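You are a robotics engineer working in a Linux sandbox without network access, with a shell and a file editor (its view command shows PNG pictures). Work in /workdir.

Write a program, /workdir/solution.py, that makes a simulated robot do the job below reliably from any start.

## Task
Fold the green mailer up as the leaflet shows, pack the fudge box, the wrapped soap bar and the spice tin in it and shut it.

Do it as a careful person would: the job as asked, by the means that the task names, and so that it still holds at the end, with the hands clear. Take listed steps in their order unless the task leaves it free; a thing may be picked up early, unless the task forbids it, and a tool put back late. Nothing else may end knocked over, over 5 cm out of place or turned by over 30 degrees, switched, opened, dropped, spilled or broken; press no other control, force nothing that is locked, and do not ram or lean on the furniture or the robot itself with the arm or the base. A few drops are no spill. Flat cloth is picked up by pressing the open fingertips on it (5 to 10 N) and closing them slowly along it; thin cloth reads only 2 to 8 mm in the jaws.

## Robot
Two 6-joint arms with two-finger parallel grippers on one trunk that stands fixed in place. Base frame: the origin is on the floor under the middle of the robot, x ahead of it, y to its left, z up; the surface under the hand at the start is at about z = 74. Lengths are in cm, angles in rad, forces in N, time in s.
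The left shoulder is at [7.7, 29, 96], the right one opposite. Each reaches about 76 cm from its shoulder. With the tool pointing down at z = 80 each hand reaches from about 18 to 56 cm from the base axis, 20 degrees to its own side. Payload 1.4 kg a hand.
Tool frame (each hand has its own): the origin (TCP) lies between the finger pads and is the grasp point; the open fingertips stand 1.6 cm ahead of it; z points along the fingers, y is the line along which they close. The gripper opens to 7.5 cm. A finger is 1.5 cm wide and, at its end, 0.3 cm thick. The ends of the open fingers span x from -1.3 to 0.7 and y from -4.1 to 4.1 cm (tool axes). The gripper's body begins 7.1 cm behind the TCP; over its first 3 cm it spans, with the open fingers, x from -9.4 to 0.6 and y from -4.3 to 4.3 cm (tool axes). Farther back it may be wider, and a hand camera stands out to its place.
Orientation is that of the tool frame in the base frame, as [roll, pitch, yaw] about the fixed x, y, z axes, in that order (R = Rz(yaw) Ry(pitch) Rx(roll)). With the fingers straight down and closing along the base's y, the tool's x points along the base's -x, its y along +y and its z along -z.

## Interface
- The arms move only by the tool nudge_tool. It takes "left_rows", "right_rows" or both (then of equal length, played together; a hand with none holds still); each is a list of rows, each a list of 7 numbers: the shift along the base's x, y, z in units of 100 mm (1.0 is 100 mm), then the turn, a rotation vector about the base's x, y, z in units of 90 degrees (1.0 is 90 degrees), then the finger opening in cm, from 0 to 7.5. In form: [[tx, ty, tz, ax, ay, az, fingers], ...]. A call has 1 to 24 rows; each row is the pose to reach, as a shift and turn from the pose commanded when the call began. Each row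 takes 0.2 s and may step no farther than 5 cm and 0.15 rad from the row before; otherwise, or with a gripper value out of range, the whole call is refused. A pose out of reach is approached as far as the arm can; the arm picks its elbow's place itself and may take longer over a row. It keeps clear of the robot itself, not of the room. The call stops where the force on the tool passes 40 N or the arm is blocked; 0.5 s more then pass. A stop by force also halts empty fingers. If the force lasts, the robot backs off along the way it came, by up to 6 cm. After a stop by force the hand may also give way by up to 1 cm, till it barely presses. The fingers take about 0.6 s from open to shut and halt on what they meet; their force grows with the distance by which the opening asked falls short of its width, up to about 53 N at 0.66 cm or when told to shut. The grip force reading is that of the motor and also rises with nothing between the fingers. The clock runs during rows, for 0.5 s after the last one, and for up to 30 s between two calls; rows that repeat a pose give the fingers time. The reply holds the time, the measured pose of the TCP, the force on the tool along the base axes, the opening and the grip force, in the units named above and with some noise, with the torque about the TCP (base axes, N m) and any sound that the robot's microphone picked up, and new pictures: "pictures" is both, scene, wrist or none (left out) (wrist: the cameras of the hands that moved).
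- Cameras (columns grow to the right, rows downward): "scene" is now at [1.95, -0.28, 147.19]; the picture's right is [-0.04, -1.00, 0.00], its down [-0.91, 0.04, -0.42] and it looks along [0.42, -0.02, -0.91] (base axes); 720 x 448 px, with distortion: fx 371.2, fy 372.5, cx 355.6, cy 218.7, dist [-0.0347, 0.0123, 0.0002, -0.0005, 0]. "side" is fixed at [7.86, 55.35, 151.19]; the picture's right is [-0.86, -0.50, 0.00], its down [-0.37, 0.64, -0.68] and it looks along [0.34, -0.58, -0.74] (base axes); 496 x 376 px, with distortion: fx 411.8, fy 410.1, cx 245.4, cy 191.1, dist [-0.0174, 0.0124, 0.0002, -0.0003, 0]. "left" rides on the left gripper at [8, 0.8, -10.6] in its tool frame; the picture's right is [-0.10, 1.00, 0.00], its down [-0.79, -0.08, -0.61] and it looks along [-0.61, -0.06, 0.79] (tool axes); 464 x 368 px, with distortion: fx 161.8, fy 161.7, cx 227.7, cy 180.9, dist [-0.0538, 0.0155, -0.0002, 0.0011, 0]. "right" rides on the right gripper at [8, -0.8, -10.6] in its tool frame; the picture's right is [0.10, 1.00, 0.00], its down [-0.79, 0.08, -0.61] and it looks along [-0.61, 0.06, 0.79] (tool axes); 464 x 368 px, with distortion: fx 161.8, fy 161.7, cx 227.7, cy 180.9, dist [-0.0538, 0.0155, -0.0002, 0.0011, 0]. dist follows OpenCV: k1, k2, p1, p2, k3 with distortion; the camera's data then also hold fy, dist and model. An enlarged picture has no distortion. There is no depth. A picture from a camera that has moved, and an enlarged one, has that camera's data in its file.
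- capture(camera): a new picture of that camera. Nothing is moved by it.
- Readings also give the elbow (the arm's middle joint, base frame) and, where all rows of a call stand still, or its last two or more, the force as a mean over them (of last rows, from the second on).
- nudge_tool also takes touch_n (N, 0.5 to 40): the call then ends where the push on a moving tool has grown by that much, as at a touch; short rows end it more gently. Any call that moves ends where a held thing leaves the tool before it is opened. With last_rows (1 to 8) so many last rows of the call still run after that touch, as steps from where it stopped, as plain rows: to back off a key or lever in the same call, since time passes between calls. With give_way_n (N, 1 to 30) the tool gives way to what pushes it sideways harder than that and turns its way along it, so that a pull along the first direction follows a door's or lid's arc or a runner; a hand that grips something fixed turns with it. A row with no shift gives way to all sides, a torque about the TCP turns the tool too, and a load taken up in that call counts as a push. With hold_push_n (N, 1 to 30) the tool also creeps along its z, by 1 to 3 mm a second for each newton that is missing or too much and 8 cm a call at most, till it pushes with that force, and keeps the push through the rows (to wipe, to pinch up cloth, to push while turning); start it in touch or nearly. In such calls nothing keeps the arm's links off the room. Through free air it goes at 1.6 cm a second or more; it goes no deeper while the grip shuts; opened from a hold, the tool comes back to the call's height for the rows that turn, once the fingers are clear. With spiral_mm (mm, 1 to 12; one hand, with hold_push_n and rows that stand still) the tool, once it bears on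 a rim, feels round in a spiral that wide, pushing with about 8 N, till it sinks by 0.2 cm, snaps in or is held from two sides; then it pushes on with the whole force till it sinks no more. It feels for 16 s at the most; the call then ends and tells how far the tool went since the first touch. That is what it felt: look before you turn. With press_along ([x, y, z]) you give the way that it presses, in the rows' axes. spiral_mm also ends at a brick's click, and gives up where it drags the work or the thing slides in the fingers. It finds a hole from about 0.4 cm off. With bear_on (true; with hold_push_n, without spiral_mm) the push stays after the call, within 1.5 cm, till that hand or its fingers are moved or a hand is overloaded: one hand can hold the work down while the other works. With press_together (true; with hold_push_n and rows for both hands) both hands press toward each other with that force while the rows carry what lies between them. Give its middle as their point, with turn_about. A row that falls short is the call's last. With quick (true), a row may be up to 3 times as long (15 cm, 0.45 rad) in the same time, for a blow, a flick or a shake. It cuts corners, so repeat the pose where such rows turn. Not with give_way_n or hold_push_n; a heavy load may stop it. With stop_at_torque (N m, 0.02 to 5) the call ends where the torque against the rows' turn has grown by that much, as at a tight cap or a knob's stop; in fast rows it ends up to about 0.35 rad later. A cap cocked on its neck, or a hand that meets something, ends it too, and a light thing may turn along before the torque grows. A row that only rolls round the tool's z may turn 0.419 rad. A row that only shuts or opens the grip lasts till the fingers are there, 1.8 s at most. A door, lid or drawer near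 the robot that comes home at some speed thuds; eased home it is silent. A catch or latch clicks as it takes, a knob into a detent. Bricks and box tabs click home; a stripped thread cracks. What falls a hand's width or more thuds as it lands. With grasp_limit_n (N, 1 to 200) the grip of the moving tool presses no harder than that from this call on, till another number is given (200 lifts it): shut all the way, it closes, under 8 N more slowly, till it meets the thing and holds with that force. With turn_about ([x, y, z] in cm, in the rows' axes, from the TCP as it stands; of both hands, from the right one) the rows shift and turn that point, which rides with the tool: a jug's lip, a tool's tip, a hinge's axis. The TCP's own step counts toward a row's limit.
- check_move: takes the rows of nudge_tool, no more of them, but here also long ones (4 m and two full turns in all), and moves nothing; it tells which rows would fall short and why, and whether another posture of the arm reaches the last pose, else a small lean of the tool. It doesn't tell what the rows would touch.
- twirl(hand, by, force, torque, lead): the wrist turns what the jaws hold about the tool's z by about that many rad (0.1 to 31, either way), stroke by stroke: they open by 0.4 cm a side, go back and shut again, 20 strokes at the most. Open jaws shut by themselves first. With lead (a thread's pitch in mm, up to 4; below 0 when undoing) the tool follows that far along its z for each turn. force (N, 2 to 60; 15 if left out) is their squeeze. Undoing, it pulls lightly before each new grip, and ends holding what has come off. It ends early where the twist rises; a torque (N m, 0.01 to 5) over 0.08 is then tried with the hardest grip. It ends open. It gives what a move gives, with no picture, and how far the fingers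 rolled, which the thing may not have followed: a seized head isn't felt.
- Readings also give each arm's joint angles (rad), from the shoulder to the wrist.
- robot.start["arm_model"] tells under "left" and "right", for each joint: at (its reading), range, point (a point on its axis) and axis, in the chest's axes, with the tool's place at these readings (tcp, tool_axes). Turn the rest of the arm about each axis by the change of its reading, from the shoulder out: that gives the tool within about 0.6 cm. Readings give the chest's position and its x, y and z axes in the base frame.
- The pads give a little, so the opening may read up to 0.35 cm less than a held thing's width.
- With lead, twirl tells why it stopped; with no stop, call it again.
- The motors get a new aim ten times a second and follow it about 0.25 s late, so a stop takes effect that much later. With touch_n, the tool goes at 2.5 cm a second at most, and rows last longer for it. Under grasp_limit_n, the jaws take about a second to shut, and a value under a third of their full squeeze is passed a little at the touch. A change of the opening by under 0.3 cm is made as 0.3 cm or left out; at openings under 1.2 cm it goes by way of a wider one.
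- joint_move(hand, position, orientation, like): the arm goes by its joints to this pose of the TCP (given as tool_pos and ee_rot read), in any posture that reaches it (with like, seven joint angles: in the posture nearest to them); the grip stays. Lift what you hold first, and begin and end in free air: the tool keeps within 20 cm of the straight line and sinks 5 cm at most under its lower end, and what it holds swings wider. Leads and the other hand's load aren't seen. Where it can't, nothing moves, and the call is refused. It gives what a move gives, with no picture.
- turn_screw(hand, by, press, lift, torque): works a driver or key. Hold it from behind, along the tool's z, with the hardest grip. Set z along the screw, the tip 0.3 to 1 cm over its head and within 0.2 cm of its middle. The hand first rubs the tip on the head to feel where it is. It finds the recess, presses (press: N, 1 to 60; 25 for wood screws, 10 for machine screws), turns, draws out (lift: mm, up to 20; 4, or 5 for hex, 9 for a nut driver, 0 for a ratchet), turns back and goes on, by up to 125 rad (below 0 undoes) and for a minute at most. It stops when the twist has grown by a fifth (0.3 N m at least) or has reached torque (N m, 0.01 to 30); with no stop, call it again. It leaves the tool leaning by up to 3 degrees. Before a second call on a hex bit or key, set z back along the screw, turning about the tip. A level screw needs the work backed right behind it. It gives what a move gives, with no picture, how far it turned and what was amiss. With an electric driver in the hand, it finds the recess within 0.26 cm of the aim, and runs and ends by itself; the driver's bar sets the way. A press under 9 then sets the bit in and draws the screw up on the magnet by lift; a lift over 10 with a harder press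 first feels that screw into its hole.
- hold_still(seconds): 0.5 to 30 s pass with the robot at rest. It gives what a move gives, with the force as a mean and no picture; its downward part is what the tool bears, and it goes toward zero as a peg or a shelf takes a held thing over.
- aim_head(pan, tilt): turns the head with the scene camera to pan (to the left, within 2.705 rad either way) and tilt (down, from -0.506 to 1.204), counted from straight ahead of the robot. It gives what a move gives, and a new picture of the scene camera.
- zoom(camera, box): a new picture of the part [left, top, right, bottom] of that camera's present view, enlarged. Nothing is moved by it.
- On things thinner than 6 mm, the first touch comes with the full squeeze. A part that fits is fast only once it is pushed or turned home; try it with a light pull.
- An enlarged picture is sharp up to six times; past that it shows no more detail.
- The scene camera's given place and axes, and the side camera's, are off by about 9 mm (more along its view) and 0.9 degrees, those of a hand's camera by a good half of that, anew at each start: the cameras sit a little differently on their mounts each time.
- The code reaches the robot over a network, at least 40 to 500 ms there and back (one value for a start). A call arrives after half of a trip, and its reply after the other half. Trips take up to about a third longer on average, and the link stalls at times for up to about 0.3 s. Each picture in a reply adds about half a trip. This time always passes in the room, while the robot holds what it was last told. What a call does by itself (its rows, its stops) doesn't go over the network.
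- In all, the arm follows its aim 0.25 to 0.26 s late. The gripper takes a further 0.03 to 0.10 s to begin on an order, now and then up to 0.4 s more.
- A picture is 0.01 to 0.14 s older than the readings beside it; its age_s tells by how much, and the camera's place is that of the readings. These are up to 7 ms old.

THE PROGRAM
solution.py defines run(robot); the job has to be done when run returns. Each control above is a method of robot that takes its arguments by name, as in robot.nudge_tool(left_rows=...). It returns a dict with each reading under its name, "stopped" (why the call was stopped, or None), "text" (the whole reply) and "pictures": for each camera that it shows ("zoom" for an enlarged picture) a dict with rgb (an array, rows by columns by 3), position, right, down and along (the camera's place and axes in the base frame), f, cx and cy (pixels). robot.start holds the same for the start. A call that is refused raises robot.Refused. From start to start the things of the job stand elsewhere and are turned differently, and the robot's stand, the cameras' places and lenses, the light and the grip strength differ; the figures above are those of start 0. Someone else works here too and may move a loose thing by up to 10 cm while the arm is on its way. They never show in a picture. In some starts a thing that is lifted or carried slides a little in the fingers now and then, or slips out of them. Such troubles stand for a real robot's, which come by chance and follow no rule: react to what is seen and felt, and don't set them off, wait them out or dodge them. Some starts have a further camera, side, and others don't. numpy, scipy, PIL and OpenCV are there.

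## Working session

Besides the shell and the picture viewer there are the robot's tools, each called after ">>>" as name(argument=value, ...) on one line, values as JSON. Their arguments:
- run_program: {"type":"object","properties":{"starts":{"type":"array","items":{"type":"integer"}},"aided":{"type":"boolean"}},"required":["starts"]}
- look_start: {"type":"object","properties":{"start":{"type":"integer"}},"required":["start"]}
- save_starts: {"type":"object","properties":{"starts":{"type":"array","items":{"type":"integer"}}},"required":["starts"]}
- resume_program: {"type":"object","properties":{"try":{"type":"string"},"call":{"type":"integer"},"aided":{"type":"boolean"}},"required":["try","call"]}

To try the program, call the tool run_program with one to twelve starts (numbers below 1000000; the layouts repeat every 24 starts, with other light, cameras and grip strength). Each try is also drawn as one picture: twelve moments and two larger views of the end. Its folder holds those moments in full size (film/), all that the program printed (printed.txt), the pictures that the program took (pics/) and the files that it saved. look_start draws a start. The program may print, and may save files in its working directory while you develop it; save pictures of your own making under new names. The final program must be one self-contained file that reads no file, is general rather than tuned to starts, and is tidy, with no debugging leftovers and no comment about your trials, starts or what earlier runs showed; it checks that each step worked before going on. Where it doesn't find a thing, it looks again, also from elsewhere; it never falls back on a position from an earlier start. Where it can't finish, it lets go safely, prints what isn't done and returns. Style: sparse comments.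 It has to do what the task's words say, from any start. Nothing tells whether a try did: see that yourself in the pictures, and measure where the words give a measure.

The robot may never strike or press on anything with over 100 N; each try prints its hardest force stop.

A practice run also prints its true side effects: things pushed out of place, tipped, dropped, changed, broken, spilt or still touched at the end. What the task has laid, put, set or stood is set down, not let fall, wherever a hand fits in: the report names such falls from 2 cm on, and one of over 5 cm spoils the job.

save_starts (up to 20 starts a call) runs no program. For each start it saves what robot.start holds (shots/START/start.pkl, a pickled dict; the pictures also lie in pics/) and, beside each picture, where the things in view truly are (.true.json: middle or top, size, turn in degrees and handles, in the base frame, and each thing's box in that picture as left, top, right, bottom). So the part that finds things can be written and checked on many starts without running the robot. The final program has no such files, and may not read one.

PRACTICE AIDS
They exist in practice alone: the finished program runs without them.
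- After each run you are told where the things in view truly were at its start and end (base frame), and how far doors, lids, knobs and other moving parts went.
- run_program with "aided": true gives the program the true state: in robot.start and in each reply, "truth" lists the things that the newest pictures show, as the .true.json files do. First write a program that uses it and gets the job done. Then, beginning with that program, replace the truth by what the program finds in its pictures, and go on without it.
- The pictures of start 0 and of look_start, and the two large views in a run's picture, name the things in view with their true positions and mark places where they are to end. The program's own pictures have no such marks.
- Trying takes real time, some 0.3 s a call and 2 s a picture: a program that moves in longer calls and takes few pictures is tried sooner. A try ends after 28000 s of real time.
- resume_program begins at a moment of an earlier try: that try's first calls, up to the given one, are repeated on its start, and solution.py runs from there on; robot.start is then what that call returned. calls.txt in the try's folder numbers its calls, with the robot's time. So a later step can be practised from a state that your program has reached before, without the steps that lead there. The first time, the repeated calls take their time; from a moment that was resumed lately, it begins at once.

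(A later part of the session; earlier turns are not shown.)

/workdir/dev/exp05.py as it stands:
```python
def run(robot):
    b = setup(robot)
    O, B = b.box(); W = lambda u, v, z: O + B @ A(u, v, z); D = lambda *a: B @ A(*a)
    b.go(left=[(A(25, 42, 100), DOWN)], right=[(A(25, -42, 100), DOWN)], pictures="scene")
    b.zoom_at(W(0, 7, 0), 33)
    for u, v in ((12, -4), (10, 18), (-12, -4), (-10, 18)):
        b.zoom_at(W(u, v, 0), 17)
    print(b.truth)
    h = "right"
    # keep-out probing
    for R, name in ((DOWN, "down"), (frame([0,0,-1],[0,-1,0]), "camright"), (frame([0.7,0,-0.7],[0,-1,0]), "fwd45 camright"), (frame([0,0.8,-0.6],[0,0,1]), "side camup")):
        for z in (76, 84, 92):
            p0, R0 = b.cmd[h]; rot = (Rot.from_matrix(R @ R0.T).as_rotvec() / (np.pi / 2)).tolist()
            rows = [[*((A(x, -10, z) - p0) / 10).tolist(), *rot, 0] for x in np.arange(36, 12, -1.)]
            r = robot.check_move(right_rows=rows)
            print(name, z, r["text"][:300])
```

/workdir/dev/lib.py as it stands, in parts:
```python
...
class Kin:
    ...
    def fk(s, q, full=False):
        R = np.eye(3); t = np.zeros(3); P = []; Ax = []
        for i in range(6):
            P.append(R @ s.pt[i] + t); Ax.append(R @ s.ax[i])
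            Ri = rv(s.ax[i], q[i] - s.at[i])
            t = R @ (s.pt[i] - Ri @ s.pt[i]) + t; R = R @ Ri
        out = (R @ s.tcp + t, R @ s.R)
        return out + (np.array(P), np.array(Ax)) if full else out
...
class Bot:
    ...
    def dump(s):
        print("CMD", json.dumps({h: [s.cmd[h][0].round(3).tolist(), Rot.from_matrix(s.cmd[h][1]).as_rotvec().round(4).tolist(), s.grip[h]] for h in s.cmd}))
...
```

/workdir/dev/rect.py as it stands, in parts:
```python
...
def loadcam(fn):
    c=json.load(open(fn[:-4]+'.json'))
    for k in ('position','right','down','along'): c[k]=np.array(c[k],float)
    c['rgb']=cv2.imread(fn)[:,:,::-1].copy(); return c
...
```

>>> run_program(starts=[9,5])

```text
start 9: the program ran to its end; ended at 51 s after 50 calls; force stops 0; side effects: none; picture: runs/012_start9/film.png
truly, at the start (base frame, cm): green mailer middle [45.4, 0.7, 74.1], turned -94.0 degrees; fudge box middle [42.2, -37.2, 75.0], turned -56.0 degrees; green mailer inside top [45.8, 0.7, 74.3], turned -94.0 degrees; wrapped soap bar middle [55.5, -39.1, 75.0], turned -107.0 degrees; spice tin middle [45.6, 28.2, 75.0], turned -89.0 degrees; green mailer right inner wall middle [43.9, -18.9, 74.1], turned to 0.0 degrees (shut 90.0, open 0.0); green mailer right front ear middle [36.0, -10.6, 74.1], turned to -0.0 degrees (shut 90.0, open 0.0); green mailer right wall top middle [44.2, -15.5, 74.1], turned to 0.0 degrees (shut 90.0, open 0.0); green mailer right outer wall middle [44.4, -12.2, 74.1], turned to -0.0 degrees (shut 90.0, open 0.0); green mailer left inner wall middle [47.0, 20.3, 74.1], turned to 0.0 degrees (shut 90.0, open 0.0); green mailer right back ear middle [53.0, -11.9, 74.1], turned to 0.0 degrees (shut 90.0, open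 0.0); green mailer front wall middle [36.8, 1.4, 74.1], turned to 0.0 degrees (shut 90.0, open 0.0); green mailer left wall top middle [46.7, 16.9, 74.1], turned to 0.0 degrees (shut 90.0, open 0.0); green mailer left front ear middle [37.8, 13.3, 74.1], turned to -0.0 degrees (shut 90.0, open 0.0); green mailer left outer wall middle [46.4, 13.6, 74.1], turned to -0.0 degrees (shut 90.0, open 0.0); green mailer right lid wing middle [61.8, -11.6, 74.1], turned to 0.0 degrees (shut 90.0, open 0.0)
truly, at the end (base frame, cm): green mailer middle [45.4, 0.7, 74.1], turned -94.0 degrees; fudge box middle [42.2, -37.2, 75.0], turned -56.0 degrees; green mailer inside top [45.8, 0.7, 74.3], turned -94.0 degrees; wrapped soap bar middle [55.5, -39.1, 75.0], turned -107.0 degrees; spice tin middle [45.6, 28.2, 75.0], turned -89.0 degrees; green mailer right inner wall middle [43.9, -18.9, 74.1], turned to 0.0 degrees (shut 90.0, open 0.0); green mailer right wall top middle [44.2, -15.5, 74.1], turned to 0.0 degrees (shut 90.0, open 0.0); green mailer right front ear middle [36.0, -10.6, 74.1], turned to -0.0 degrees (shut 90.0, open 0.0); green mailer left inner wall middle [47.0, 20.3, 74.1], turned to 0.0 degrees (shut 90.0, open 0.0); green mailer left front ear middle [37.8, 13.3, 74.1], turned to -0.0 degrees (shut 90.0, open 0.0); green mailer left wall top middle [46.7, 16.9, 74.1], turned to 0.0 degrees (shut 90.0, open 0.0); green mailer right outer wall middle [44.4, -12.2, 74.1], turned to -0.0 degrees (shut 90.0, open 0.0); green mailer left outer wall middle [46.4, 13.6, 74.1], turned to -0.0 degrees (shut 90.0, open 0.0); green mailer right back ear middle [53.0, -11.9, 74.1], turned to 0.0 degrees (shut 90.0, open 0.0); green mailer left back ear middle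 [54.9, 12.0, 74.1], turned to 0.0 degrees (shut 90.0, open 0.0); green mailer front wall middle [36.8, 1.4, 74.1], turned to 0.0 degrees (shut 90.0, open 0.0)
truly, parts that move: green mailer right inner wall turns from 90 (shut) to 0 (open) degrees: 0 at the start, 0 to 0 on the way, 0 at the end; green mailer right front ear turns from 90 (shut) to 0 (open) degrees: -0 at the start, -0 to -0 on the way, -0 at the end; green mailer right wall top turns from 90 (shut) to 0 (open) degrees: 0 at the start, 0 to 0 on the way, 0 at the end; green mailer right outer wall turns from 90 (shut) to 0 (open) degrees: -0 at the start, -0 to -0 on the way, -0 at the end; green mailer left inner wall turns from 90 (shut) to 0 (open) degrees: 0 at the start, 0 to 0 on the way, 0 at the end; green mailer right back ear turns from 90 (shut) to 0 (open) degrees: 0 at the start, 0 to 0 on the way, 0 at the end; green mailer front wall turns from 90 (shut) to 0 (open) degrees: 0 at the start, 0 to 0 on the way, 0 at the end; green mailer left wall top turns from 90 (shut) to 0 (open) degrees: 0 at the start, 0 to 0 on the way, 0 at the end

start 5: the program ran to its end; ended at 52 s after 50 calls; force stops 0; side effects: none; picture: runs/012_start5/film.png
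truly, at the start (base frame, cm): green mailer middle [46.4, -3.9, 74.1], turned -71.0 degrees; fudge box middle [41.4, -41.9, 75.0], turned -70.0 degrees; green mailer inside top [46.7, -3.7, 74.3], turned -71.0 degrees; wrapped soap bar middle [53.1, -41.6, 75.0], turned -89.0 degrees; spice tin middle [50.2, 20.1, 75.0], turned -77.0 degrees; green mailer left inner wall middle [40.0, 14.7, 74.1], turned to 0.0 degrees (shut 90.0, open 0.0); green mailer left wall top middle [41.1, 11.5, 74.1], turned to 0.0 degrees (shut 90.0, open 0.0); green mailer left outer wall middle [42.2, 8.3, 74.1], turned to -0.0 degrees (shut 90.0, open 0.0); green mailer left front ear middle [34.4, 4.7, 74.1], turned to -0.0 degrees (shut 90.0, open 0.0); green mailer left back ear middle [50.6, 10.3, 74.1], turned to 0.0 degrees (shut 90.0, open 0.0)
truly, at the end (base frame, cm): green mailer middle [46.4, -3.9, 74.1], turned -71.0 degrees; fudge box middle [41.4, -41.9, 75.0], turned -70.0 degrees; green mailer inside top [46.7, -3.7, 74.3], turned -71.0 degrees; wrapped soap bar middle [53.1, -41.6, 75.0], turned -89.0 degrees; spice tin middle [50.2, 20.1, 75.0], turned -77.0 degrees; green mailer right front ear middle [42.2, -18.0, 74.1], turned to -0.0 degrees (shut 90.0, open 0.0); green mailer left inner wall middle [40.0, 14.7, 74.1], turned to 0.0 degrees (shut 90.0, open 0.0); green mailer left wall top middle [41.1, 11.5, 74.1], turned to 0.0 degrees (shut 90.0, open 0.0); green mailer front wall middle [38.2, -6.7, 74.1], turned to 0.0 degrees (shut 90.0, open 0.0); green mailer right wall top middle [51.7, -19.3, 74.1], turned to 0.0 degrees (shut 90.0, open 0.0); green mailer right outer wall middle [50.6, -16.1, 74.1], turned to -0.0 degrees (shut 90.0, open 0.0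); green mailer right inner wall middle [52.8, -22.4, 74.1], turned to 0.0 degrees (shut 90.0, open 0.0); green mailer left outer wall middle [42.2, 8.3, 74.1], turned to -0.0 degrees (shut 90.0, open 0.0); green mailer left back ear middle [50.6, 10.3, 74.1], turned to 0.0 degrees (shut 90.0, open 0.0); green mailer left front ear middle [34.4, 4.7, 74.1], turned to -0.0 degrees (shut 90.0, open 0.0); green mailer left lid wing middle [59.2, 12.1, 74.1], turned to 0.0 degrees (shut 90.0, open 0.0)
truly, parts that move: green mailer left inner wall turns from 90 (shut) to 0 (open) degrees: 0 at the start, 0 to 0 on the way, 0 at the end; green mailer left wall top turns from 90 (shut) to 0 (open) degrees: 0 at the start, 0 to 0 on the way, 0 at the end; green mailer left outer wall turns from 90 (shut) to 0 (open) degrees: -0 at the start, -0 to -0 on the way, -0 at the end; green mailer left front ear turns from 90 (shut) to 0 (open) degrees: -0 at the start, -0 to -0 on the way, -0 at the end; green mailer left back ear turns from 90 (shut) to 0 (open) degrees: 0 at the start, 0 to 0 on the way, 0 at the end; green mailer right front ear turns from 90 (shut) to 0 (open) degrees: -0 at the start, -0 to -0 on the way, -0 at the end; green mailer right inner wall turns from 90 (shut) to 0 (open) degrees: 0 at the start, 0 to 0 on the way, 0 at the end; green mailer right wall top turns from 90 (shut) to 0 (open) degrees: 0 at the start, 0 to 0 on the way, 0 at the end
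```

```bash
cd /workdir; python3 - <<'EOF'
import pickle,glob
exec(open('dev/lib.py').read())
np.set_printoptions(precision=3)
for d in sorted(glob.glob('runs/*/arm.pkl')):
    log=pickle.load(open(d,'rb')); st=d.split('start')[1].split('/')[0]
    s=pickle.load(open(f'shots/{st}/start.pkl','rb'))
    for h in ('left','right'):
        K=Kin(s['arm_model'][h])
        L=[l for l in log if l[0]==h]
        qc=np.array([l[2] for l in L]);qm=np.array([l[3] for l in L])
        fe=np.array([K.fk(l[3])[0]-l[4][0] for l in L])
        print(d,h,'fk err',fe.mean(0),fe.std(0))
        dq=np.diff(qm,axis=0); e=(qm-qc)[1:]
        for j in range(6):
            up=dq[:,j]>0.01; dn=dq[:,j]<-0.01
            print('  j',j,'up %.4f +- %.4f  dn %.4f +- %.4f  band %.4f bias %.4f'%(e[up,j].mean(),e[up,j].std(),e[dn,j].mean(),e[dn,j].std(),(e[dn,j].mean()-e[up,j].mean())/2,(e[dn,j].mean()+e[up,j].mean())/2))
EOF
```

```text
runs/012_start5/arm.pkl left fk err [-0.008  0.002 -0.013] [0.027 0.023 0.023]
  j 0 up -0.0029 +- 0.0044  dn 0.0039 +- 0.0027  band 0.0034 bias 0.0005
  j 1 up -0.0172 +- 0.0052  dn 0.0195 +- 0.0049  band 0.0184 bias 0.0012
  j 2 up -0.0108 +- 0.0048  dn 0.0125 +- 0.0044  band 0.0116 bias 0.0008
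  j 3 up -0.0174 +- 0.0141  dn 0.0206 +- 0.0084  band 0.0190 bias 0.0016
  j 4 up -0.0163 +- 0.0128  dn 0.0216 +- 0.0077  band 0.0189 bias 0.0026
  j 5 up -0.0142 +- 0.0070  dn 0.0114 +- 0.0048  band 0.0128 bias -0.0014
runs/012_start5/arm.pkl right fk err [0.01  0.001 0.016] [0.027 0.022 0.024]
  j 0 up -0.0066 +- 0.0045  dn 0.0072 +- 0.0025  band 0.0069 bias 0.0003
  j 1 up -0.0153 +- 0.0043  dn 0.0122 +- 0.0050  band 0.0138 bias -0.0015
  j 2 up -0.0112 +- 0.0036  dn 0.0167 +- 0.0063  band 0.0139 bias 0.0027
  j 3 up -0.0179 +- 0.0125  dn 0.0186 +- 0.0110  band 0.0182 bias 0.0003
  j 4 up -0.0176 +- 0.0047  dn 0.0183 +- 0.0052  band 0.0180 bias 0.0003
  j 5 up -0.0170 +- 0.0077  dn 0.0209 +- 0.0068  band 0.0190 bias 0.0020
runs/012_start9/arm.pkl left fk err [0.    0.004 0.01 ] [0.026 0.024 0.021]
  j 0 up -0.0053 +- 0.0036  dn 0.0036 +- 0.0029  band 0.0045 bias -0.0009
  j 1 up -0.0195 +- 0.0055  dn 0.0212 +- 0.0035  band 0.0203 bias 0.0008
  j 2 up -0.0132 +- 0.0039  dn 0.0174 +- 0.0078  band 0.0153 bias 0.0021
  j 3 up -0.0193 +- 0.0146  dn 0.0185 +- 0.0066  band 0.0189 bias -0.0004
  j 4 up -0.0152 +- 0.0127  dn 0.0222 +- 0.0096  band 0.0187 bias 0.0035
  j 5 up -0.0152 +- 0.0044  dn 0.0151 +- 0.0057  band 0.0152 bias -0.0000
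runs/012_start9/arm.pkl right fk err [-0.003 -0.001 -0.002] [0.03  0.021 0.028]
  j 0 up -0.0073 +- 0.0035  dn 0.0025 +- 0.0027  band 0.0049 bias -0.0024
  j 1 up -0.0172 +- 0.0052  dn 0.0136 +- 0.0033  band 0.0154 bias -0.0018
  j 2 up -0.0091 +- 0.0037  dn 0.0203 +- 0.0048  band 0.0147 bias 0.0056
  j 3 up -0.0197 +- 0.0123  dn 0.0159 +- 0.0100  band 0.0178 bias -0.0019
  j 4 up -0.0179 +- 0.0056  dn 0.0161 +- 0.0051  band 0.0170 bias -0.0009
  j 5 up -0.0149 +- 0.0089  dn 0.0136 +- 0.0071  band 0.0143 bias -0.0006
```

```bash
cd /workdir
cat > dev/core.py <<'EOF'
import re
import numpy as np
import cv2
from scipy.spatial.transform import Rotation as Rot

HANDS = ("left", "right")
SIDE = {"left": -1, "right": 1}
OTHER = {"left": "right", "right": "left"}
TABLE = 74.0
rad = np.radians


def A(*a):
    return np.array(a, float)


def unit(v):
    v = np.asarray(v, float)
    return v / np.linalg.norm(v)


def rot(axis, angle):
    return cv2.Rodrigues(unit(axis) * float(angle))[0]


def rotvec(R):
    return Rot.from_matrix(R).as_rotvec()


def turned(vec):
    return cv2.Rodrigues(np.asarray(vec, float))[0]


def frame(z, x):
    z = unit(z)
    x = np.asarray(x, float)
    x = unit(x - z * (x @ z))
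    return np.stack([x, np.cross(z, x), z], 1)


DOWN = frame([0, 0, -1], [-1, 0, 0])
TIP = A(0, 0, 1.6)


class Kinematics:
    USED = [0, 1, 3, 4, 5, 6]

    def __init__(self, model, chest):
        self.at = np.array(model["at"])[self.USED]
        self.range = np.array(model["range"])[self.USED]
        self.point = np.array(model["point"])[self.USED] + chest
        self.axis = np.array([unit(model["axis"][i]) for i in self.USED])
        self.tcp = np.array(model["tcp"]) + chest
        u, _, vt = np.linalg.svd(np.array(model["tool_axes"]).T)
        self.R = u @ vt

    def chain(self, q):
        R, t, points, axes = np.eye(3), np.zeros(3), [], []
        for p, a, d in zip(self.point, self.axis, q - self.at):
            points.append(R @ p + t)
            axes.append(R @ a)
            Ri = turned(a * d)
            t = R @ (p - Ri @ p) + t
            R = R @ Ri
        return R @ self.tcp + t, R @ self.R, np.array(points), np.array(axes)

    def pose(self, q):
        return self.chain(q)[:2]

    def solve(self, p, R, q):
        for _ in range(50):
            pq, Rq, points, axes = self.chain(q)
            e = np.r_[p - pq, 20 * rotvec(R @ Rq.T)]
            if np.linalg.norm(e) < 3e-3:
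                break
            J = np.r_[np.cross(axes, pq - points).T, 20 * axes.T]
            dq = J.T @ np.linalg.solve(J @ J.T + 0.5 * np.eye(6), e)
            dq *= min(1, 0.4 / (np.abs(dq).max() + 1e-9))
            q = np.clip(q + dq, self.range[:, 0] + 0.04, self.range[:, 1] - 0.04)
        return q, np.linalg.norm(e)

    def torques(self, q, force):
        p, R, points, axes = self.chain(q)
        return np.cross(axes, p + R @ TIP - points) @ force / 100


class Goal:
    """A pose of the TCP, a finger opening, and the force the fingertips are to exert there."""

    def __init__(self, p, R, grip=None, force=(0, 0, 0), by_joints=False):
        self.p, self.R, self.grip = np.asarray(p, float), R, grip
        self.force, self.by_joints = np.asarray(force, float), by_joints


class Arm:
    """Turns wanted poses into commands that allow for the joints' friction and softness."""
    BAND = A(0.005, 0.017, 0.014, 0.018, 0.018, 0.015)
    STIFF = A(80, 80, 80, 10, 10, 10)

    def __init__(self, hand, start):
        self.hand = hand
        self.kin = Kinematics(start["arm_model"][hand], np.array(start["chest position"]))
        self.read(start)
        self.grip = self.width
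        self.rebase()

    def read(self, reply):
        h = self.hand
        self.p = np.array(reply[h + "_tool_pos"], float)
        self.R = Rot.from_euler("xyz", reply[h + "_ee_rot"]).as_matrix()
        self.q = self.kin.solve(self.p, self.R, np.array(reply[h + "_joint angles"])[Kinematics.USED])[0]
        self.width = reply[h + "_grip_width"]
        self.felt = np.array(reply[h + "_wrist_force"], float)

    def rebase(self):
        self.sent = (self.p, self.R)
        self.want, self.lead, self.force = self.q, np.zeros(6), np.zeros(3)

    @property
    def tip(self):
        return self.p + self.R @ TIP

    def path(self, goal, q, force, speed):
        p, R = self.kin.pose(q)
        if goal.by_joints:
            q1, miss = self.kin.solve(goal.p, goal.R, q)
            probe = [self.kin.pose(q + (q1 - q) * s)[0] for s in np.linspace(0, 1, 7)]
            length = np.linalg.norm(np.diff(probe, axis=0), axis=1).sum()
            n = int(max(length / speed, np.abs(q1 - q).max() / 0.08)) + 1
            qs = [q + (q1 - q) * (i + 1) / n for i in range(n)]
        else:
            turn = rotvec(goal.R @ R.T)
            n = int(max(np.linalg.norm(goal.p - p) / speed, np.linalg.norm(turn) / 0.08,
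                        np.linalg.norm(goal.force - force) / 4)) + 1
            qs, miss = [], 0
            for s in np.arange(1, n + 1) / n:
                q, e = self.kin.solve(p + (goal.p - p) * s, turned(turn * s) @ R, q)
                qs.append(q)
                miss = max(miss, e)
        if miss > 0.5: print("  IK miss", self.hand, round(miss, 2), goal.p, qs[-1])  # DEV
        return np.array([np.r_[q, force + (goal.force - force) * (i + 1) / len(qs)] for i, q in enumerate(qs)])

    def command(self, q, force, grip):
        self.lead = np.clip(self.lead + (q - self.want) * 4, -np.maximum(self.BAND, -self.lead),
                            np.maximum(self.BAND, self.lead))
        self.want, self.force, self.grip = q, force, grip
        aim = q + self.lead + self.kin.torques(q, force) / self.STIFF
        return self.kin.pose(np.clip(aim, self.kin.range[:, 0] + 0.01, self.kin.range[:, 1] - 0.01)) + (grip,)

    def correct(self):
        error = self.want - self.q
        held = self.kin.solve(*self.sent, self.q)[0] - self.q
        way = np.sign(error)
        self.lead = np.where(np.abs(error) > 0.002, way * np.clip(held * way, 0.85 * self.BAND, 0.05), held - error)
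        return self.command(self.want, self.force, self.grip)


class Body:
    def __init__(self, robot):
        self.robot = robot
        self.reply = robot.start
        self.arm = {h: Arm(h, robot.start) for h in HANDS}

    def take(self, reply):
        self.reply = reply
        for arm in self.arm.values():
            arm.read(reply)
        return reply

    def move(self, speed=2.5, rest=0, **ways):
        """Runs each hand through its goals; the hands reach their n-th goals together."""
        options = {k: ways.pop(k) for k in list(ways) if k not in HANDS}
        rows = {h: [] for h in ways}
        for i in range(max(map(len, ways.values()))):
            goals = {h: w[min(i, len(w) - 1)] for h, w in ways.items()}
            parts = {}
            for h, goal in goals.items():
                arm = self.arm[h]
                parts[h] = np.vstack([np.r_[arm.want, arm.force], arm.path(goal, arm.want, arm.force, speed)])
            n = max(len(part) for part in parts.values()) - 1
            for h, part in parts.items():
                arm = self.arm[h]
                grip = arm.grip if goals[h].grip is None else goals[h].grip
                for s in np.arange(1, n + 1) / n * (len(part) - 1):
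                    k = min(int(s), len(part) - 2)
                    state = part[k] + (part[k + 1] - part[k]) * (s - k)
                    rows[h].append(arm.command(state[:6], state[6:], grip))
        return self.send({h: r + r[-1:] * rest for h, r in rows.items()}, **options)

    def settle(self, *hands, within=0.15, tries=2):
        for _ in range(tries):
            off = [h for h in hands if self.lag(h) > within]
            if not off:
                break
            self.send({h: [self.arm[h].correct()] * 2 for h in off})

    def lag(self, hand):
        arm = self.arm[hand]
        p, R = arm.kin.pose(arm.want)
        return np.linalg.norm(p + R @ TIP - arm.tip)

    def fingers(self, rest=3, **grips):
        options = {k: grips.pop(k) for k in list(grips) if k not in HANDS}
        for h, grip in grips.items():
            self.arm[h].grip = grip
        return self.send({h: [self.arm[h].sent + (grip,)] * rest for h, grip in grips.items()}, **options)

    def send(self, rows, pictures=None, **options):
        rows = self.split(rows)
        count = len(next(iter(rows.values())))
        for first in range(0, count, 24):
            args = dict(options)
            for h, seq in rows.items():
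                p0, R0 = self.arm[h].sent
                args[h + "_rows"] = [[*map(float, (p - p0) / 10), *map(float, rotvec(R @ R0.T) / (np.pi / 2)), float(g)]
                                     for p, R, g in seq[first:first + 24]]
                self.arm[h].sent = seq[first:first + 24][-1][:2]
            if pictures and first + 24 >= count:
                args["pictures"] = pictures
            reply = self.take(self.robot.nudge_tool(**args))
            short = [h for h in rows if h + " hand out of reach" in reply["text"]]
            if reply["stopped"] or short:
                for h in (rows if reply["stopped"] else short):
                    self.arm[h].rebase()
                return False
        return True

    def split(self, rows):
        out = {h: [] for h in rows}
        last = {h: self.arm[h].sent for h in rows}
        for step in zip(*rows.values()):
            step = dict(zip(rows, step))
            turn = {h: rotvec(step[h][1] @ last[h][1].T) for h in rows}
            n = 1 + int(max(max(np.linalg.norm(step[h][0] - last[h][0]) / 4.8, np.linalg.norm(turn[h]) / 0.145) for h in rows))
            for h, (p, R, grip) in step.items():
                p0, R0 = last[h]
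                out[h] += [(p0 + (p - p0) * s, turned(turn[h] * s) @ R0, grip) for s in np.arange(1, n + 1) / n]
                last[h] = (p, R)
        return out


# The mailer: u runs along it to the right, v toward the lid, z up. Each panel has its parent,
# a point and the axis of its crease, and its outline on the flat blank.
CARD = 0.3


def blank_panels():
    notch = [(1.05 * np.cos(a), -11.88 + 1.05 * np.sin(a)) for a in np.linspace(np.pi, 0, 5)]
    corner = [(8.3, 22.8), (8.3, 26.3), (7.8, 27.55), (6.5, 28.1)]
    panels = {
        "base": (None, None, None, [(-9.8, -5.65), (9.8, -5.65), (9.8, 5.65), (-9.8, 5.65)]),
        "front": ("base", (0, -5.65), (-1, 0), [(-9.55, -11.88)] + notch + [(9.55, -11.88), (9.55, -5.65), (-9.55, -5.65)]),
        "back": ("base", (0, 5.65), (1, 0), [(-9.55, 5.65), (9.55, 5.65), (9.55, 11.75), (-9.55, 11.75)]),
        "lid": ("back", (0, 11.75), (1, 0), [(-8.75, 11.75), (8.75, 11.75), (8.75, 22.8), (-8.75, 22.8)]),
        "flap": ("lid", (0, 22.8), (1, 0), corner + [(-u, v) for u, v in corner[::-1]]),
    }
    ear = [(9.5, 6.1), (14.3, 6.1), (14.7, 6.5), (14.7, 10.1), (12.25, 11.5), (9.5, 11.65)]
    sides = {
        "outer": ("base", 9.8, [(9.8, -5.8), (15.93, -5.8), (15.93, 5.8), (9.8, 5.8)]),
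        "top": ("outer", 15.93, [(15.93, -5.4), (16.57, -5.4), (16.57, 5.4), (15.93, 5.4)]),
        "inner": ("top", 16.57, [(16.57, -5.4), (22.55, -5.1), (22.55, 5.1), (16.57, 5.4)]),
        "front ear": ("front", 9.5, [(u, -v) for u, v in ear[::-1]]),
        "back ear": ("back", 9.5, ear),
        "wing": ("lid", 8.73, [(8.73, 11.95), (9.9, 12.2), (11.1, 12.9), (12.5, 14.5), (13.95, 16.8), (13.95, 20.4), (8.73, 22.2)]),
    }
    for h, s in SIDE.items():
        for name, (parent, u, outline) in sides.items():
            parent = parent if parent in ("base", "front", "back", "lid") else h + " " + parent
            panels[h + " " + name] = (parent, (s * u, 0), (0, -s), [(s * a, b) for a, b in outline[::s]])
    return panels


PANELS = blank_panels()
CREASES = [name for name in PANELS if name != "base"]


class Mailer:
    """Where the mailer lies, and how far each crease is folded (degrees)."""

    def __init__(self, origin, R, folds=None):
        self.origin, self.R = np.asarray(origin, float), R
        self.fold = dict.fromkeys(CREASES, 0.0) | dict(folds or {})

    @staticmethod
    def at(x, y, turn=0.0, folds=None):
        return Mailer(A(x, y, TABLE), rot([0, 0, 1], turn - np.pi / 2), folds)

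    @property
    def turn(self):
        return np.arctan2(self.R[1, 1], self.R[0, 1])

    def but(self, folds):
        return Mailer(self.origin, self.R, self.fold | folds)

    def point(self, u, v, z=0.0):
        return self.origin + self.R @ A(u, v, z)

    def placed(self):
        out = {}
        for name, (parent, pivot, axis, _) in PANELS.items():
            if parent is None:
                out[name] = (self.R, self.origin + self.R[:, 2] * CARD / 2)
                continue
            R, t = out[parent]
            Rc, p = turned(A(*axis, 0) * rad(self.fold[name])), A(*pivot, 0)
            out[name] = (R @ Rc, R @ (p - Rc @ p) + t)
        return out

    def goal(self, hand, tip, z, x, grip=None, force=(0, 0, 0), at=TIP, by_joints=False):
        """A goal given for the right hand in the mailer's axes; the left hand gets its mirror image."""
        mirror = A(SIDE[hand], 1, 1)
        R = self.R @ frame(mirror * z, mirror * x)
        at = at * A(1, SIDE[hand], 1)
        return Goal(self.point(*(mirror * tip)) - R @ at, R, grip, self.R @ (mirror * force), by_joints)
EOF
cat > dev/devtools.py <<'EOF'

import json, pickle, os
np.set_printoptions(precision=2, suppress=True, linewidth=200)
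TRUE = {"front wall": "front", "back wall": "back", "lid": "lid"}
for _h in HANDS:
    TRUE.update({f"{_h} outer wall": f"{_h} outer", f"{_h} wall top": f"{_h} top", f"{_h} inner wall": f"{_h} inner",
                 f"{_h} front ear": f"{_h} front ear", f"{_h} back ear": f"{_h} back ear", f"{_h} lid wing": f"{_h} wing"})
def short(n): return "".join(w[0] for w in n.split()).upper() if " " in n else n
class Spy:
    """Wraps the robot in development: logs odd reply lines and collects the truth."""
    def __init__(s, robot):
        s.robot = robot; s.start = robot.start; s.Refused = robot.Refused; s.things = {}; s.n = 0; s.t = 0; s.cam = {}; s.fresh = set(); s.log = []
        s.note(robot.start, "start")
    def note(s, r, name):
        s.t = r.get("t", s.t); s.cam.update(r.get("pictures") or {})
        for l in r["text"].split("\n"):
            if not re.match(r"(t:|stops so far|left_|right_|chest|head pan|(left|right) joints allow|[0-9.]+ times|$)", l) and name != "check_move": print(f"  >>[{s.n}]", l[:230])
        s.fresh = set()
        for t in r.get("truth") or []:
            n = t["name"].replace("green mailer ", ""); n = TRUE.get(n, "flap" if "flap" in n else n)
            s.things[n] = t; s.fresh.add(n)
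    def __getattr__(s, name):
        f = getattr(s.robot, name)
        def call(*a, **k):
            r = f(*a, **k); s.n += 1; s.note(r, name); return r
        return call
    def mailer(s):
        t = s.things["green mailer"]; a = rad(t["yaw"] + 90); a = (a + np.pi / 2) % np.pi - np.pi / 2
        return Mailer.at(t["centre"][0], t["centre"][1], a, {n: v["now"] for n, v in s.things.items() if "now" in v})
    def state(s, tag=""):
        t = s.things["green mailer"]
        print(f"[{s.n}] {tag} box {t['centre']} {t['yaw']:.0f} tilt {t['tilt']} | " + " ".join(f"{short(n)}={s.things[n]['now']:.0f}" + ("" if n in s.fresh else "?") for n in CREASES if n in s.things))
    def look(s, P, half, cam="scene"):
        c = s.cam[cam]; d = np.asarray(P) - c["position"]; z = d @ c["along"]
        x = c["cx"] + c["f"] * (d @ c["right"]) / z; y = c["cy"] + c["f"] * (d @ c["down"]) / z
        H, W = c["rgb"].shape[:2]; w = min(W / 2, c["f"] * half / z); hh = w * H / W
        x = np.clip(x, w, W - w); y = np.clip(y, hh, H - hh)
        return s.zoom(camera=cam, box=[int(x - w), int(y - hh), int(x + w), int(y + hh)])
def tips(b, m, hands=HANDS):
    return " ".join(f"{h[0]} {m.R.T @ (b.arm[h].tip - m.origin)} F{m.R.T @ b.arm[h].felt} g{b.arm[h].width:.1f}" for h in hands)
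def checkpoint(b, name, extra=None):
    s = b.robot
    pickle.dump(dict(n=s.n, arm=b.arm, things=s.things, cam=s.cam, extra=extra), open(f"ck_{name}.pkl", "wb"))
    print(f"CHECKPOINT {name} call {s.n}")
EOF
cat > dev/plan.py <<'EOF'
import pickle, sys
exec(open('/workdir/dev/core.py').read())
np.set_printoptions(precision=2, suppress=True, linewidth=200)
S0 = pickle.load(open('/workdir/shots/0/start.pkl', 'rb'))
KIN = {h: Kinematics(S0["arm_model"][h], np.array(S0["chest position"])) for h in HANDS}
PROF = np.array([(1.6, -0.7, 0.3), (0.7, -1.35, 0.42), (-1.2, -2.9, 0.75), (-3.5, -5.0, 1.4), (-5, -6.8, 2.1), (-6.5, -9.4, 2.7)])
def cloud(g, hand):
    """points, radii, distance behind the tip"""
    P = []
    for z in np.r_[1.6, 1.1, np.arange(0.5, -6.6, -0.7)]:
        x0 = np.interp(-z, -PROF[:, 0], PROF[:, 1]); t = np.interp(-z, -PROF[:, 0], PROF[:, 2])
        for x in np.linspace(x0, 0.6, int((0.6 - x0) / 0.9) + 2):
            for s in (-1, 1):
                P += [(x, s * (g / 2 + t), z, 0)] + ([(x, s * g / 2, z, 0)] if g > 0.5 or x in (x0, 0.6) else [])
    w = max(5, g / 2 + 2.7)
    for x in np.linspace(-9.6, 0.8, 9):
        for y in np.linspace(-w, w, 8):
            for z in (-7.1, -8.5, -10): P.append((x, y, z, 0))
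    for z in np.arange(-11, -18, -2.): P.append((-4.4, 0, z, 3.2))
    for x in np.arange(-1, 8, 1.): P.append((x, 0, -12.8, 0.7))
    P.append((8.7, -0.8 * SIDE[hand], -11.7, 2.2))
    return np.array(P)
_C = {}
def hand_cloud(hand, p, R, g, q=None):
    c = _C.get((g, hand))
    if c is None: c = _C[(g, hand)] = cloud(g, hand)
    P = c[:, :3] @ R.T + p; r = c[:, 3]; back = 1.6 - c[:, 2]
    if q is not None:
        pts = KIN[hand].chain(q)[2]
        ex = [(pts[5] + R[:, 2] * -3.6, 4.2), (pts[3] + (pts[5] - pts[3]) * 0.35, 4.5), (pts[3], 4.5)] + [(pts[2] + (pts[3] - pts[2]) * s, 4) for s in (0, .2, .4, .6, .8)]
        P = np.vstack([P, [e[0] for e in ex]]); r = np.r_[r, [e[1] for e in ex]]; back = np.r_[back, [25] * len(ex)]
    return P, r, back
def panel_dist(P, name, placed):
    """distance to the card, and signed height over its plane"""
    R, t = placed[name]; L = (P - t) @ R; poly = np.array([p for p in PANELS[name][3] if not (name == "front" and abs(p[0]) < 2)])
    e = np.roll(poly, -1, 0) - poly; d = L[:, None, :2] - poly
    s = np.clip((d * e).sum(2) / (e * e).sum(1), 0, 1); dd = np.linalg.norm(d - s[..., None] * e, axis=2).min(1)
    inside = (e[:, 0] * d[..., 1] - e[:, 1] * d[..., 0] >= 0).all(1)
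    return np.hypot(np.where(inside, 0, dd), L[:, 2]) - 0.15, L[:, 2], inside
def margin(hand, q):
    K = KIN[hand]; m = np.minimum(q - K.range[:, 0], K.range[:, 1] - q); m[2] = min(m[2], q[2] - 0.45)
    return m
def report(m, goals, tag="", skip=(), q0={}, minback=2.0):
    placed = m.placed(); out = tag; C = {}
    for h, g in goals.items():
        q, e = KIN[h].solve(g.p, g.R, q0.get(h, KIN[h].at))
        if e > 0.05: q, e = KIN[h].solve(g.p, g.R, KIN[h].at)
        q0[h] = q
        P, r, back = C[h] = hand_cloud(h, g.p, g.R, g.grip or 0, q)
        sel = back > minback; mm = margin(h, q)
        d = sorted(((panel_dist(P[sel], n, placed)[0] - r[sel]).min(), n) for n in PANELS if n not in skip)
        low = back > 6; keep = (back > 6) & (P[:, 2] - r < 93) & (np.arange(len(P)) < len(P) - 5)
        out += f" | {h[0]} ik{e:.1f} j{mm.argmin()}:{mm.min():.2f} tab{(P[low, 2] - r[low]).min() - 74:.1f} x{(P[keep, 0] - r[keep]).min() if keep.any() else 99:.0f}..{(P[:, 0] + r).max():.0f} " + ",".join(f"{n}:{v:.1f}" for v, n in d[:2])
    if len(C) == 2:
        (P, r, _), (Q, s, _) = C.values()
        out += f" | hands {(np.linalg.norm(P[:, None] - Q, axis=2) - r[:, None] - s).min():.1f}"
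    print(out)
def draw(m, goals, eye=(1, 0.0, -1), size=420, scale=7.5):
    F = frame(eye, [0, -1, 0] if abs(unit(eye)[1]) < 0.9 else [1, 0, 0]); F = np.stack([F[:, 0], np.cross(F[:, 2], F[:, 0]), F[:, 2]], 1)
    if F[2, 1] > 0: F = F * A(-1, -1, 1)
    c = m.point(0, 2, 7); im = np.full((size, size, 3), 235, np.uint8); items = []
    pr = lambda P: (P - c) @ F
    for n, (R, t) in m.placed().items():
        Q = pr(np.c_[PANELS[n][3], np.zeros(len(PANELS[n][3]))] @ R.T + t); items.append((Q[:, 2].mean(), 'p', Q, abs(R[:, 2] @ unit([.3, .5, 1]))))
    for h, g in goals.items():
        P, r, _ = hand_cloud(h, g.p, g.R, g.grip or 0, KIN[h].solve(g.p, g.R, KIN[h].at)[0])
        items += [(q[2], 's', q, (rr, h)) for q, rr in zip(pr(P), r)]
    for _, k, Q, a in sorted(items, key=lambda i: -i[0]):
        if k == 'p':
            pp = (Q[:, :2] * scale + size / 2).astype(np.int32); cv2.fillPoly(im, [pp], (60, int(110 + 100 * a), 60)); cv2.polylines(im, [pp], True, (0, 0, 0))
        else: cv2.circle(im, tuple((Q[:2] * scale + size / 2).astype(int)), max(1, int(a[0] * scale)), (200, 60, 0) if a[1] == 'left' else (0, 60, 200), 1)
    return im
EOF
cat > dev/steps1.py <<'EOF'

def tilted(deg):
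    return A(-np.sin(rad(deg)), 0, -np.cos(rad(deg)))
FRONT = A(0, -1, 0)
def pad(m, h, u, z, tilt, push=0, press=0, by_joints=False):
    return m.goal(h, A(u, 0, z), tilted(tilt), FRONT, 3, A(-push, 0, -press), at=A(0, -1.5, 1.6), by_joints=by_joints)
def wall_grip(m, h, depth, grip, slope=45, beta=10):
    w = A(np.cos(rad(slope)), 0, np.sin(rad(slope)))
    return m.goal(h, A(16.5, 0, 0.3) + w * (6 - depth), -w * np.cos(rad(beta)) + A(0, 1, 0) * np.sin(rad(beta)), FRONT, grip)
def pitched(m, deg, lift):
    pivot = A(0, 5.65 if deg > 0 else -5.65, 0); R = rot([1, 0, 0], -rad(deg))
    return Mailer(m.origin + m.R @ (pivot - R @ pivot + A(0, 0, lift)), m.R @ R, m.fold)
EOF
cat > /tmp/t.py <<'EOF'
exec(open('/workdir/dev/plan.py').read()); exec(open('/workdir/dev/steps1.py').read())
F={h+" top":15 for h in HANDS}|{h+" inner":30 for h in HANDS}
for x,y in ((28,0),(28,-8),(32,8),(42,0),(42,8)):
    m=Mailer.at(x,y)
    g=pad(m,"right",22.6,0,12); print(m.R.T@(g.p-m.origin))
    report(m,{h:pad(m,h,24,0,12) for h in HANDS},f"{x,y} pad")
    for p in (0,35,45,55,-45,-55):
        if (p>0 and x>35) or (p<0 and x<35): continue
        mm=pitched(m.but(F|({"back":p} if p>0 else {"front":-p})),p,0.5)
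        report(mm,{h:wall_grip(mm,h,3.3,0.3) for h in HANDS},f"  pitch {p}",skip=("left inner","right inner"))
EOF
python3 /tmp/t.py
```

```text
[21.47 -0.    1.88]
(28, 0) pad | l ik0.0 j2:0.67 tab6.1 x17..38 left inner:2.8,left top:5.2 | r ik0.0 j2:0.67 tab6.1 x17..38 right inner:2.8,right top:5.2 | hands 38.9
  pitch 0 | l ik0.0 j2:0.46 tab5.1 x15..36 left top:4.9,left outer:5.4 | r ik0.0 j2:0.47 tab5.1 x15..36 right top:4.9,right outer:5.4 | hands 36.0
  pitch 35 | l ik0.0 j3:0.66 tab4.0 x24..46 left top:4.9,left outer:5.4 | r ik0.0 j3:0.66 tab4.0 x24..46 right top:4.9,right outer:5.4 | hands 36.0
  pitch 45 | l ik0.0 j3:0.44 tab3.1 x27..50 left top:4.9,left outer:5.4 | r ik0.0 j3:0.44 tab3.1 x27..50 right top:4.9,right outer:5.4 | hands 36.0
  pitch 55 | l ik0.0 j3:0.22 tab2.0 x30..53 left top:4.9,left outer:5.4 | r ik0.0 j3:0.22 tab2.0 x30..53 right top:4.9,right outer:5.4 | hands 36.0
[21.47 -0.    1.88]
(28, -8) pad | l ik0.0 j2:0.75 tab6.1 x17..38 left inner:2.8,left top:5.2 | r ik0.0 j2:0.69 tab6.1 x17..38 right inner:2.8,right top:5.2 | hands 38.9
  pitch 0 | l ik0.0 j2:0.41 tab5.1 x15..36 left top:4.9,left outer:5.4 | r ik0.0 j2:0.65 tab5.1 x15..36 right top:4.9,right outer:5.4 | hands 36.0
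  pitch 35 | l ik0.0 j4:0.71 tab4.0 x24..45 left top:4.9,left outer:5.4 | r ik0.0 j3:0.44 tab4.0 x24..47 right top:4.9,right outer:5.4 | hands 36.0
  pitch 45 | l ik0.0 j3:0.65 tab3.1 x27..49 left top:4.9,left outer:5.4 | r ik0.0 j3:0.25 tab3.1 x27..51 right top:4.9,right outer:5.4 | hands 36.0
  pitch 55 | l ik0.0 j3:0.39 tab2.0 x30..52 left top:4.9,left outer:5.4 | r ik0.0 j3:0.05 tab2.0 x30..54 right top:4.9,right outer:5.4 | hands 36.0
[21.47 -0.    1.88]
(32, 8) pad | l ik0.0 j2:0.87 tab6.1 x21..42 left inner:2.8,left top:5.2 | r ik0.0 j2:0.92 tab6.1 x21..42 right inner:2.8,right top:5.2 | hands 38.9
  pitch 0 | l ik0.0 j4:0.74 tab5.1 x19..40 left top:4.9,left outer:5.4 | r ik0.0 j2:0.58 tab5.1 x19..40 right top:4.9,right outer:5.4 | hands 36.0
  pitch 35 | l ik0.0 j3:0.34 tab4.0 x28..51 left top:4.9,left outer:5.4 | r ik0.0 j4:0.72 tab4.0 x28..49 right top:4.9,right outer:5.4 | hands 36.0
  pitch 45 | l ik0.0 j3:0.13 tab3.1 x31..55 left top:4.9,left outer:5.4 | r ik0.0 j3:0.51 tab3.1 x31..53 right top:4.9,right outer:5.4 | hands 36.0
  pitch 55 | l ik4.4 j3:0.04 tab2.0 x34..58 left top:4.9,left outer:5.4 | r ik0.0 j3:0.23 tab2.0 x34..56 right top:4.9,right outer:5.4 | hands 36.0
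[21.47 -0.    1.88]
(42, 0) pad | l ik0.0 j3:0.88 tab6.1 x31..52 left inner:2.8,left top:5.2 | r ik0.0 j3:0.88 tab6.1 x31..52 right inner:2.8,right top:5.2 | hands 38.9
  pitch 0 | l ik0.0 j4:0.76 tab5.1 x29..50 left top:4.9,left outer:5.4 | r ik0.0 j4:0.76 tab5.1 x29..50 right top:4.9,right outer:5.4 | hands 36.0
  pitch -45 | l ik0.0 j2:0.31 tab1.6 x20..42 left top:4.9,left outer:5.4 | r ik0.0 j2:0.31 tab1.6 x20..42 right top:4.9,right outer:5.4 | hands 36.0
  pitch -55 | l ik1.5 j3:0.04 tab-0.3 x16..39 left top:4.9,left outer:5.4 | r ik1.5 j3:0.04 tab-0.3 x16..39 right top:4.9,right outer:5.4 | hands 36.0
[21.47 -0.    1.88]
(42, 8) pad | l ik0.0 j3:0.83 tab6.1 x31..52 left inner:2.8,left top:5.2 | r ik0.0 j3:0.89 tab6.1 x31..52 right inner:2.8,right top:5.2 | hands 38.9
  pitch 0 | l ik0.0 j4:0.74 tab5.1 x29..50 left top:4.9,left outer:5.4 | r ik0.0 j4:0.82 tab5.1 x29..50 right top:4.9,right outer:5.4 | hands 36.0
  pitch -45 | l ik0.0 j2:0.44 tab1.6 x21..42 left top:4.9,left outer:5.4 | r ik0.0 j3:0.28 tab1.6 x19..42 right top:4.9,right outer:5.4 | hands 36.0
  pitch -55 | l ik0.0 j2:0.30 tab-0.3 x18..39 left top:4.9,left outer:5.4 | r ik4.9 j3:0.04 tab-0.3 x16..39 right top:4.9,right outer:5.4 | hands 36.0
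```

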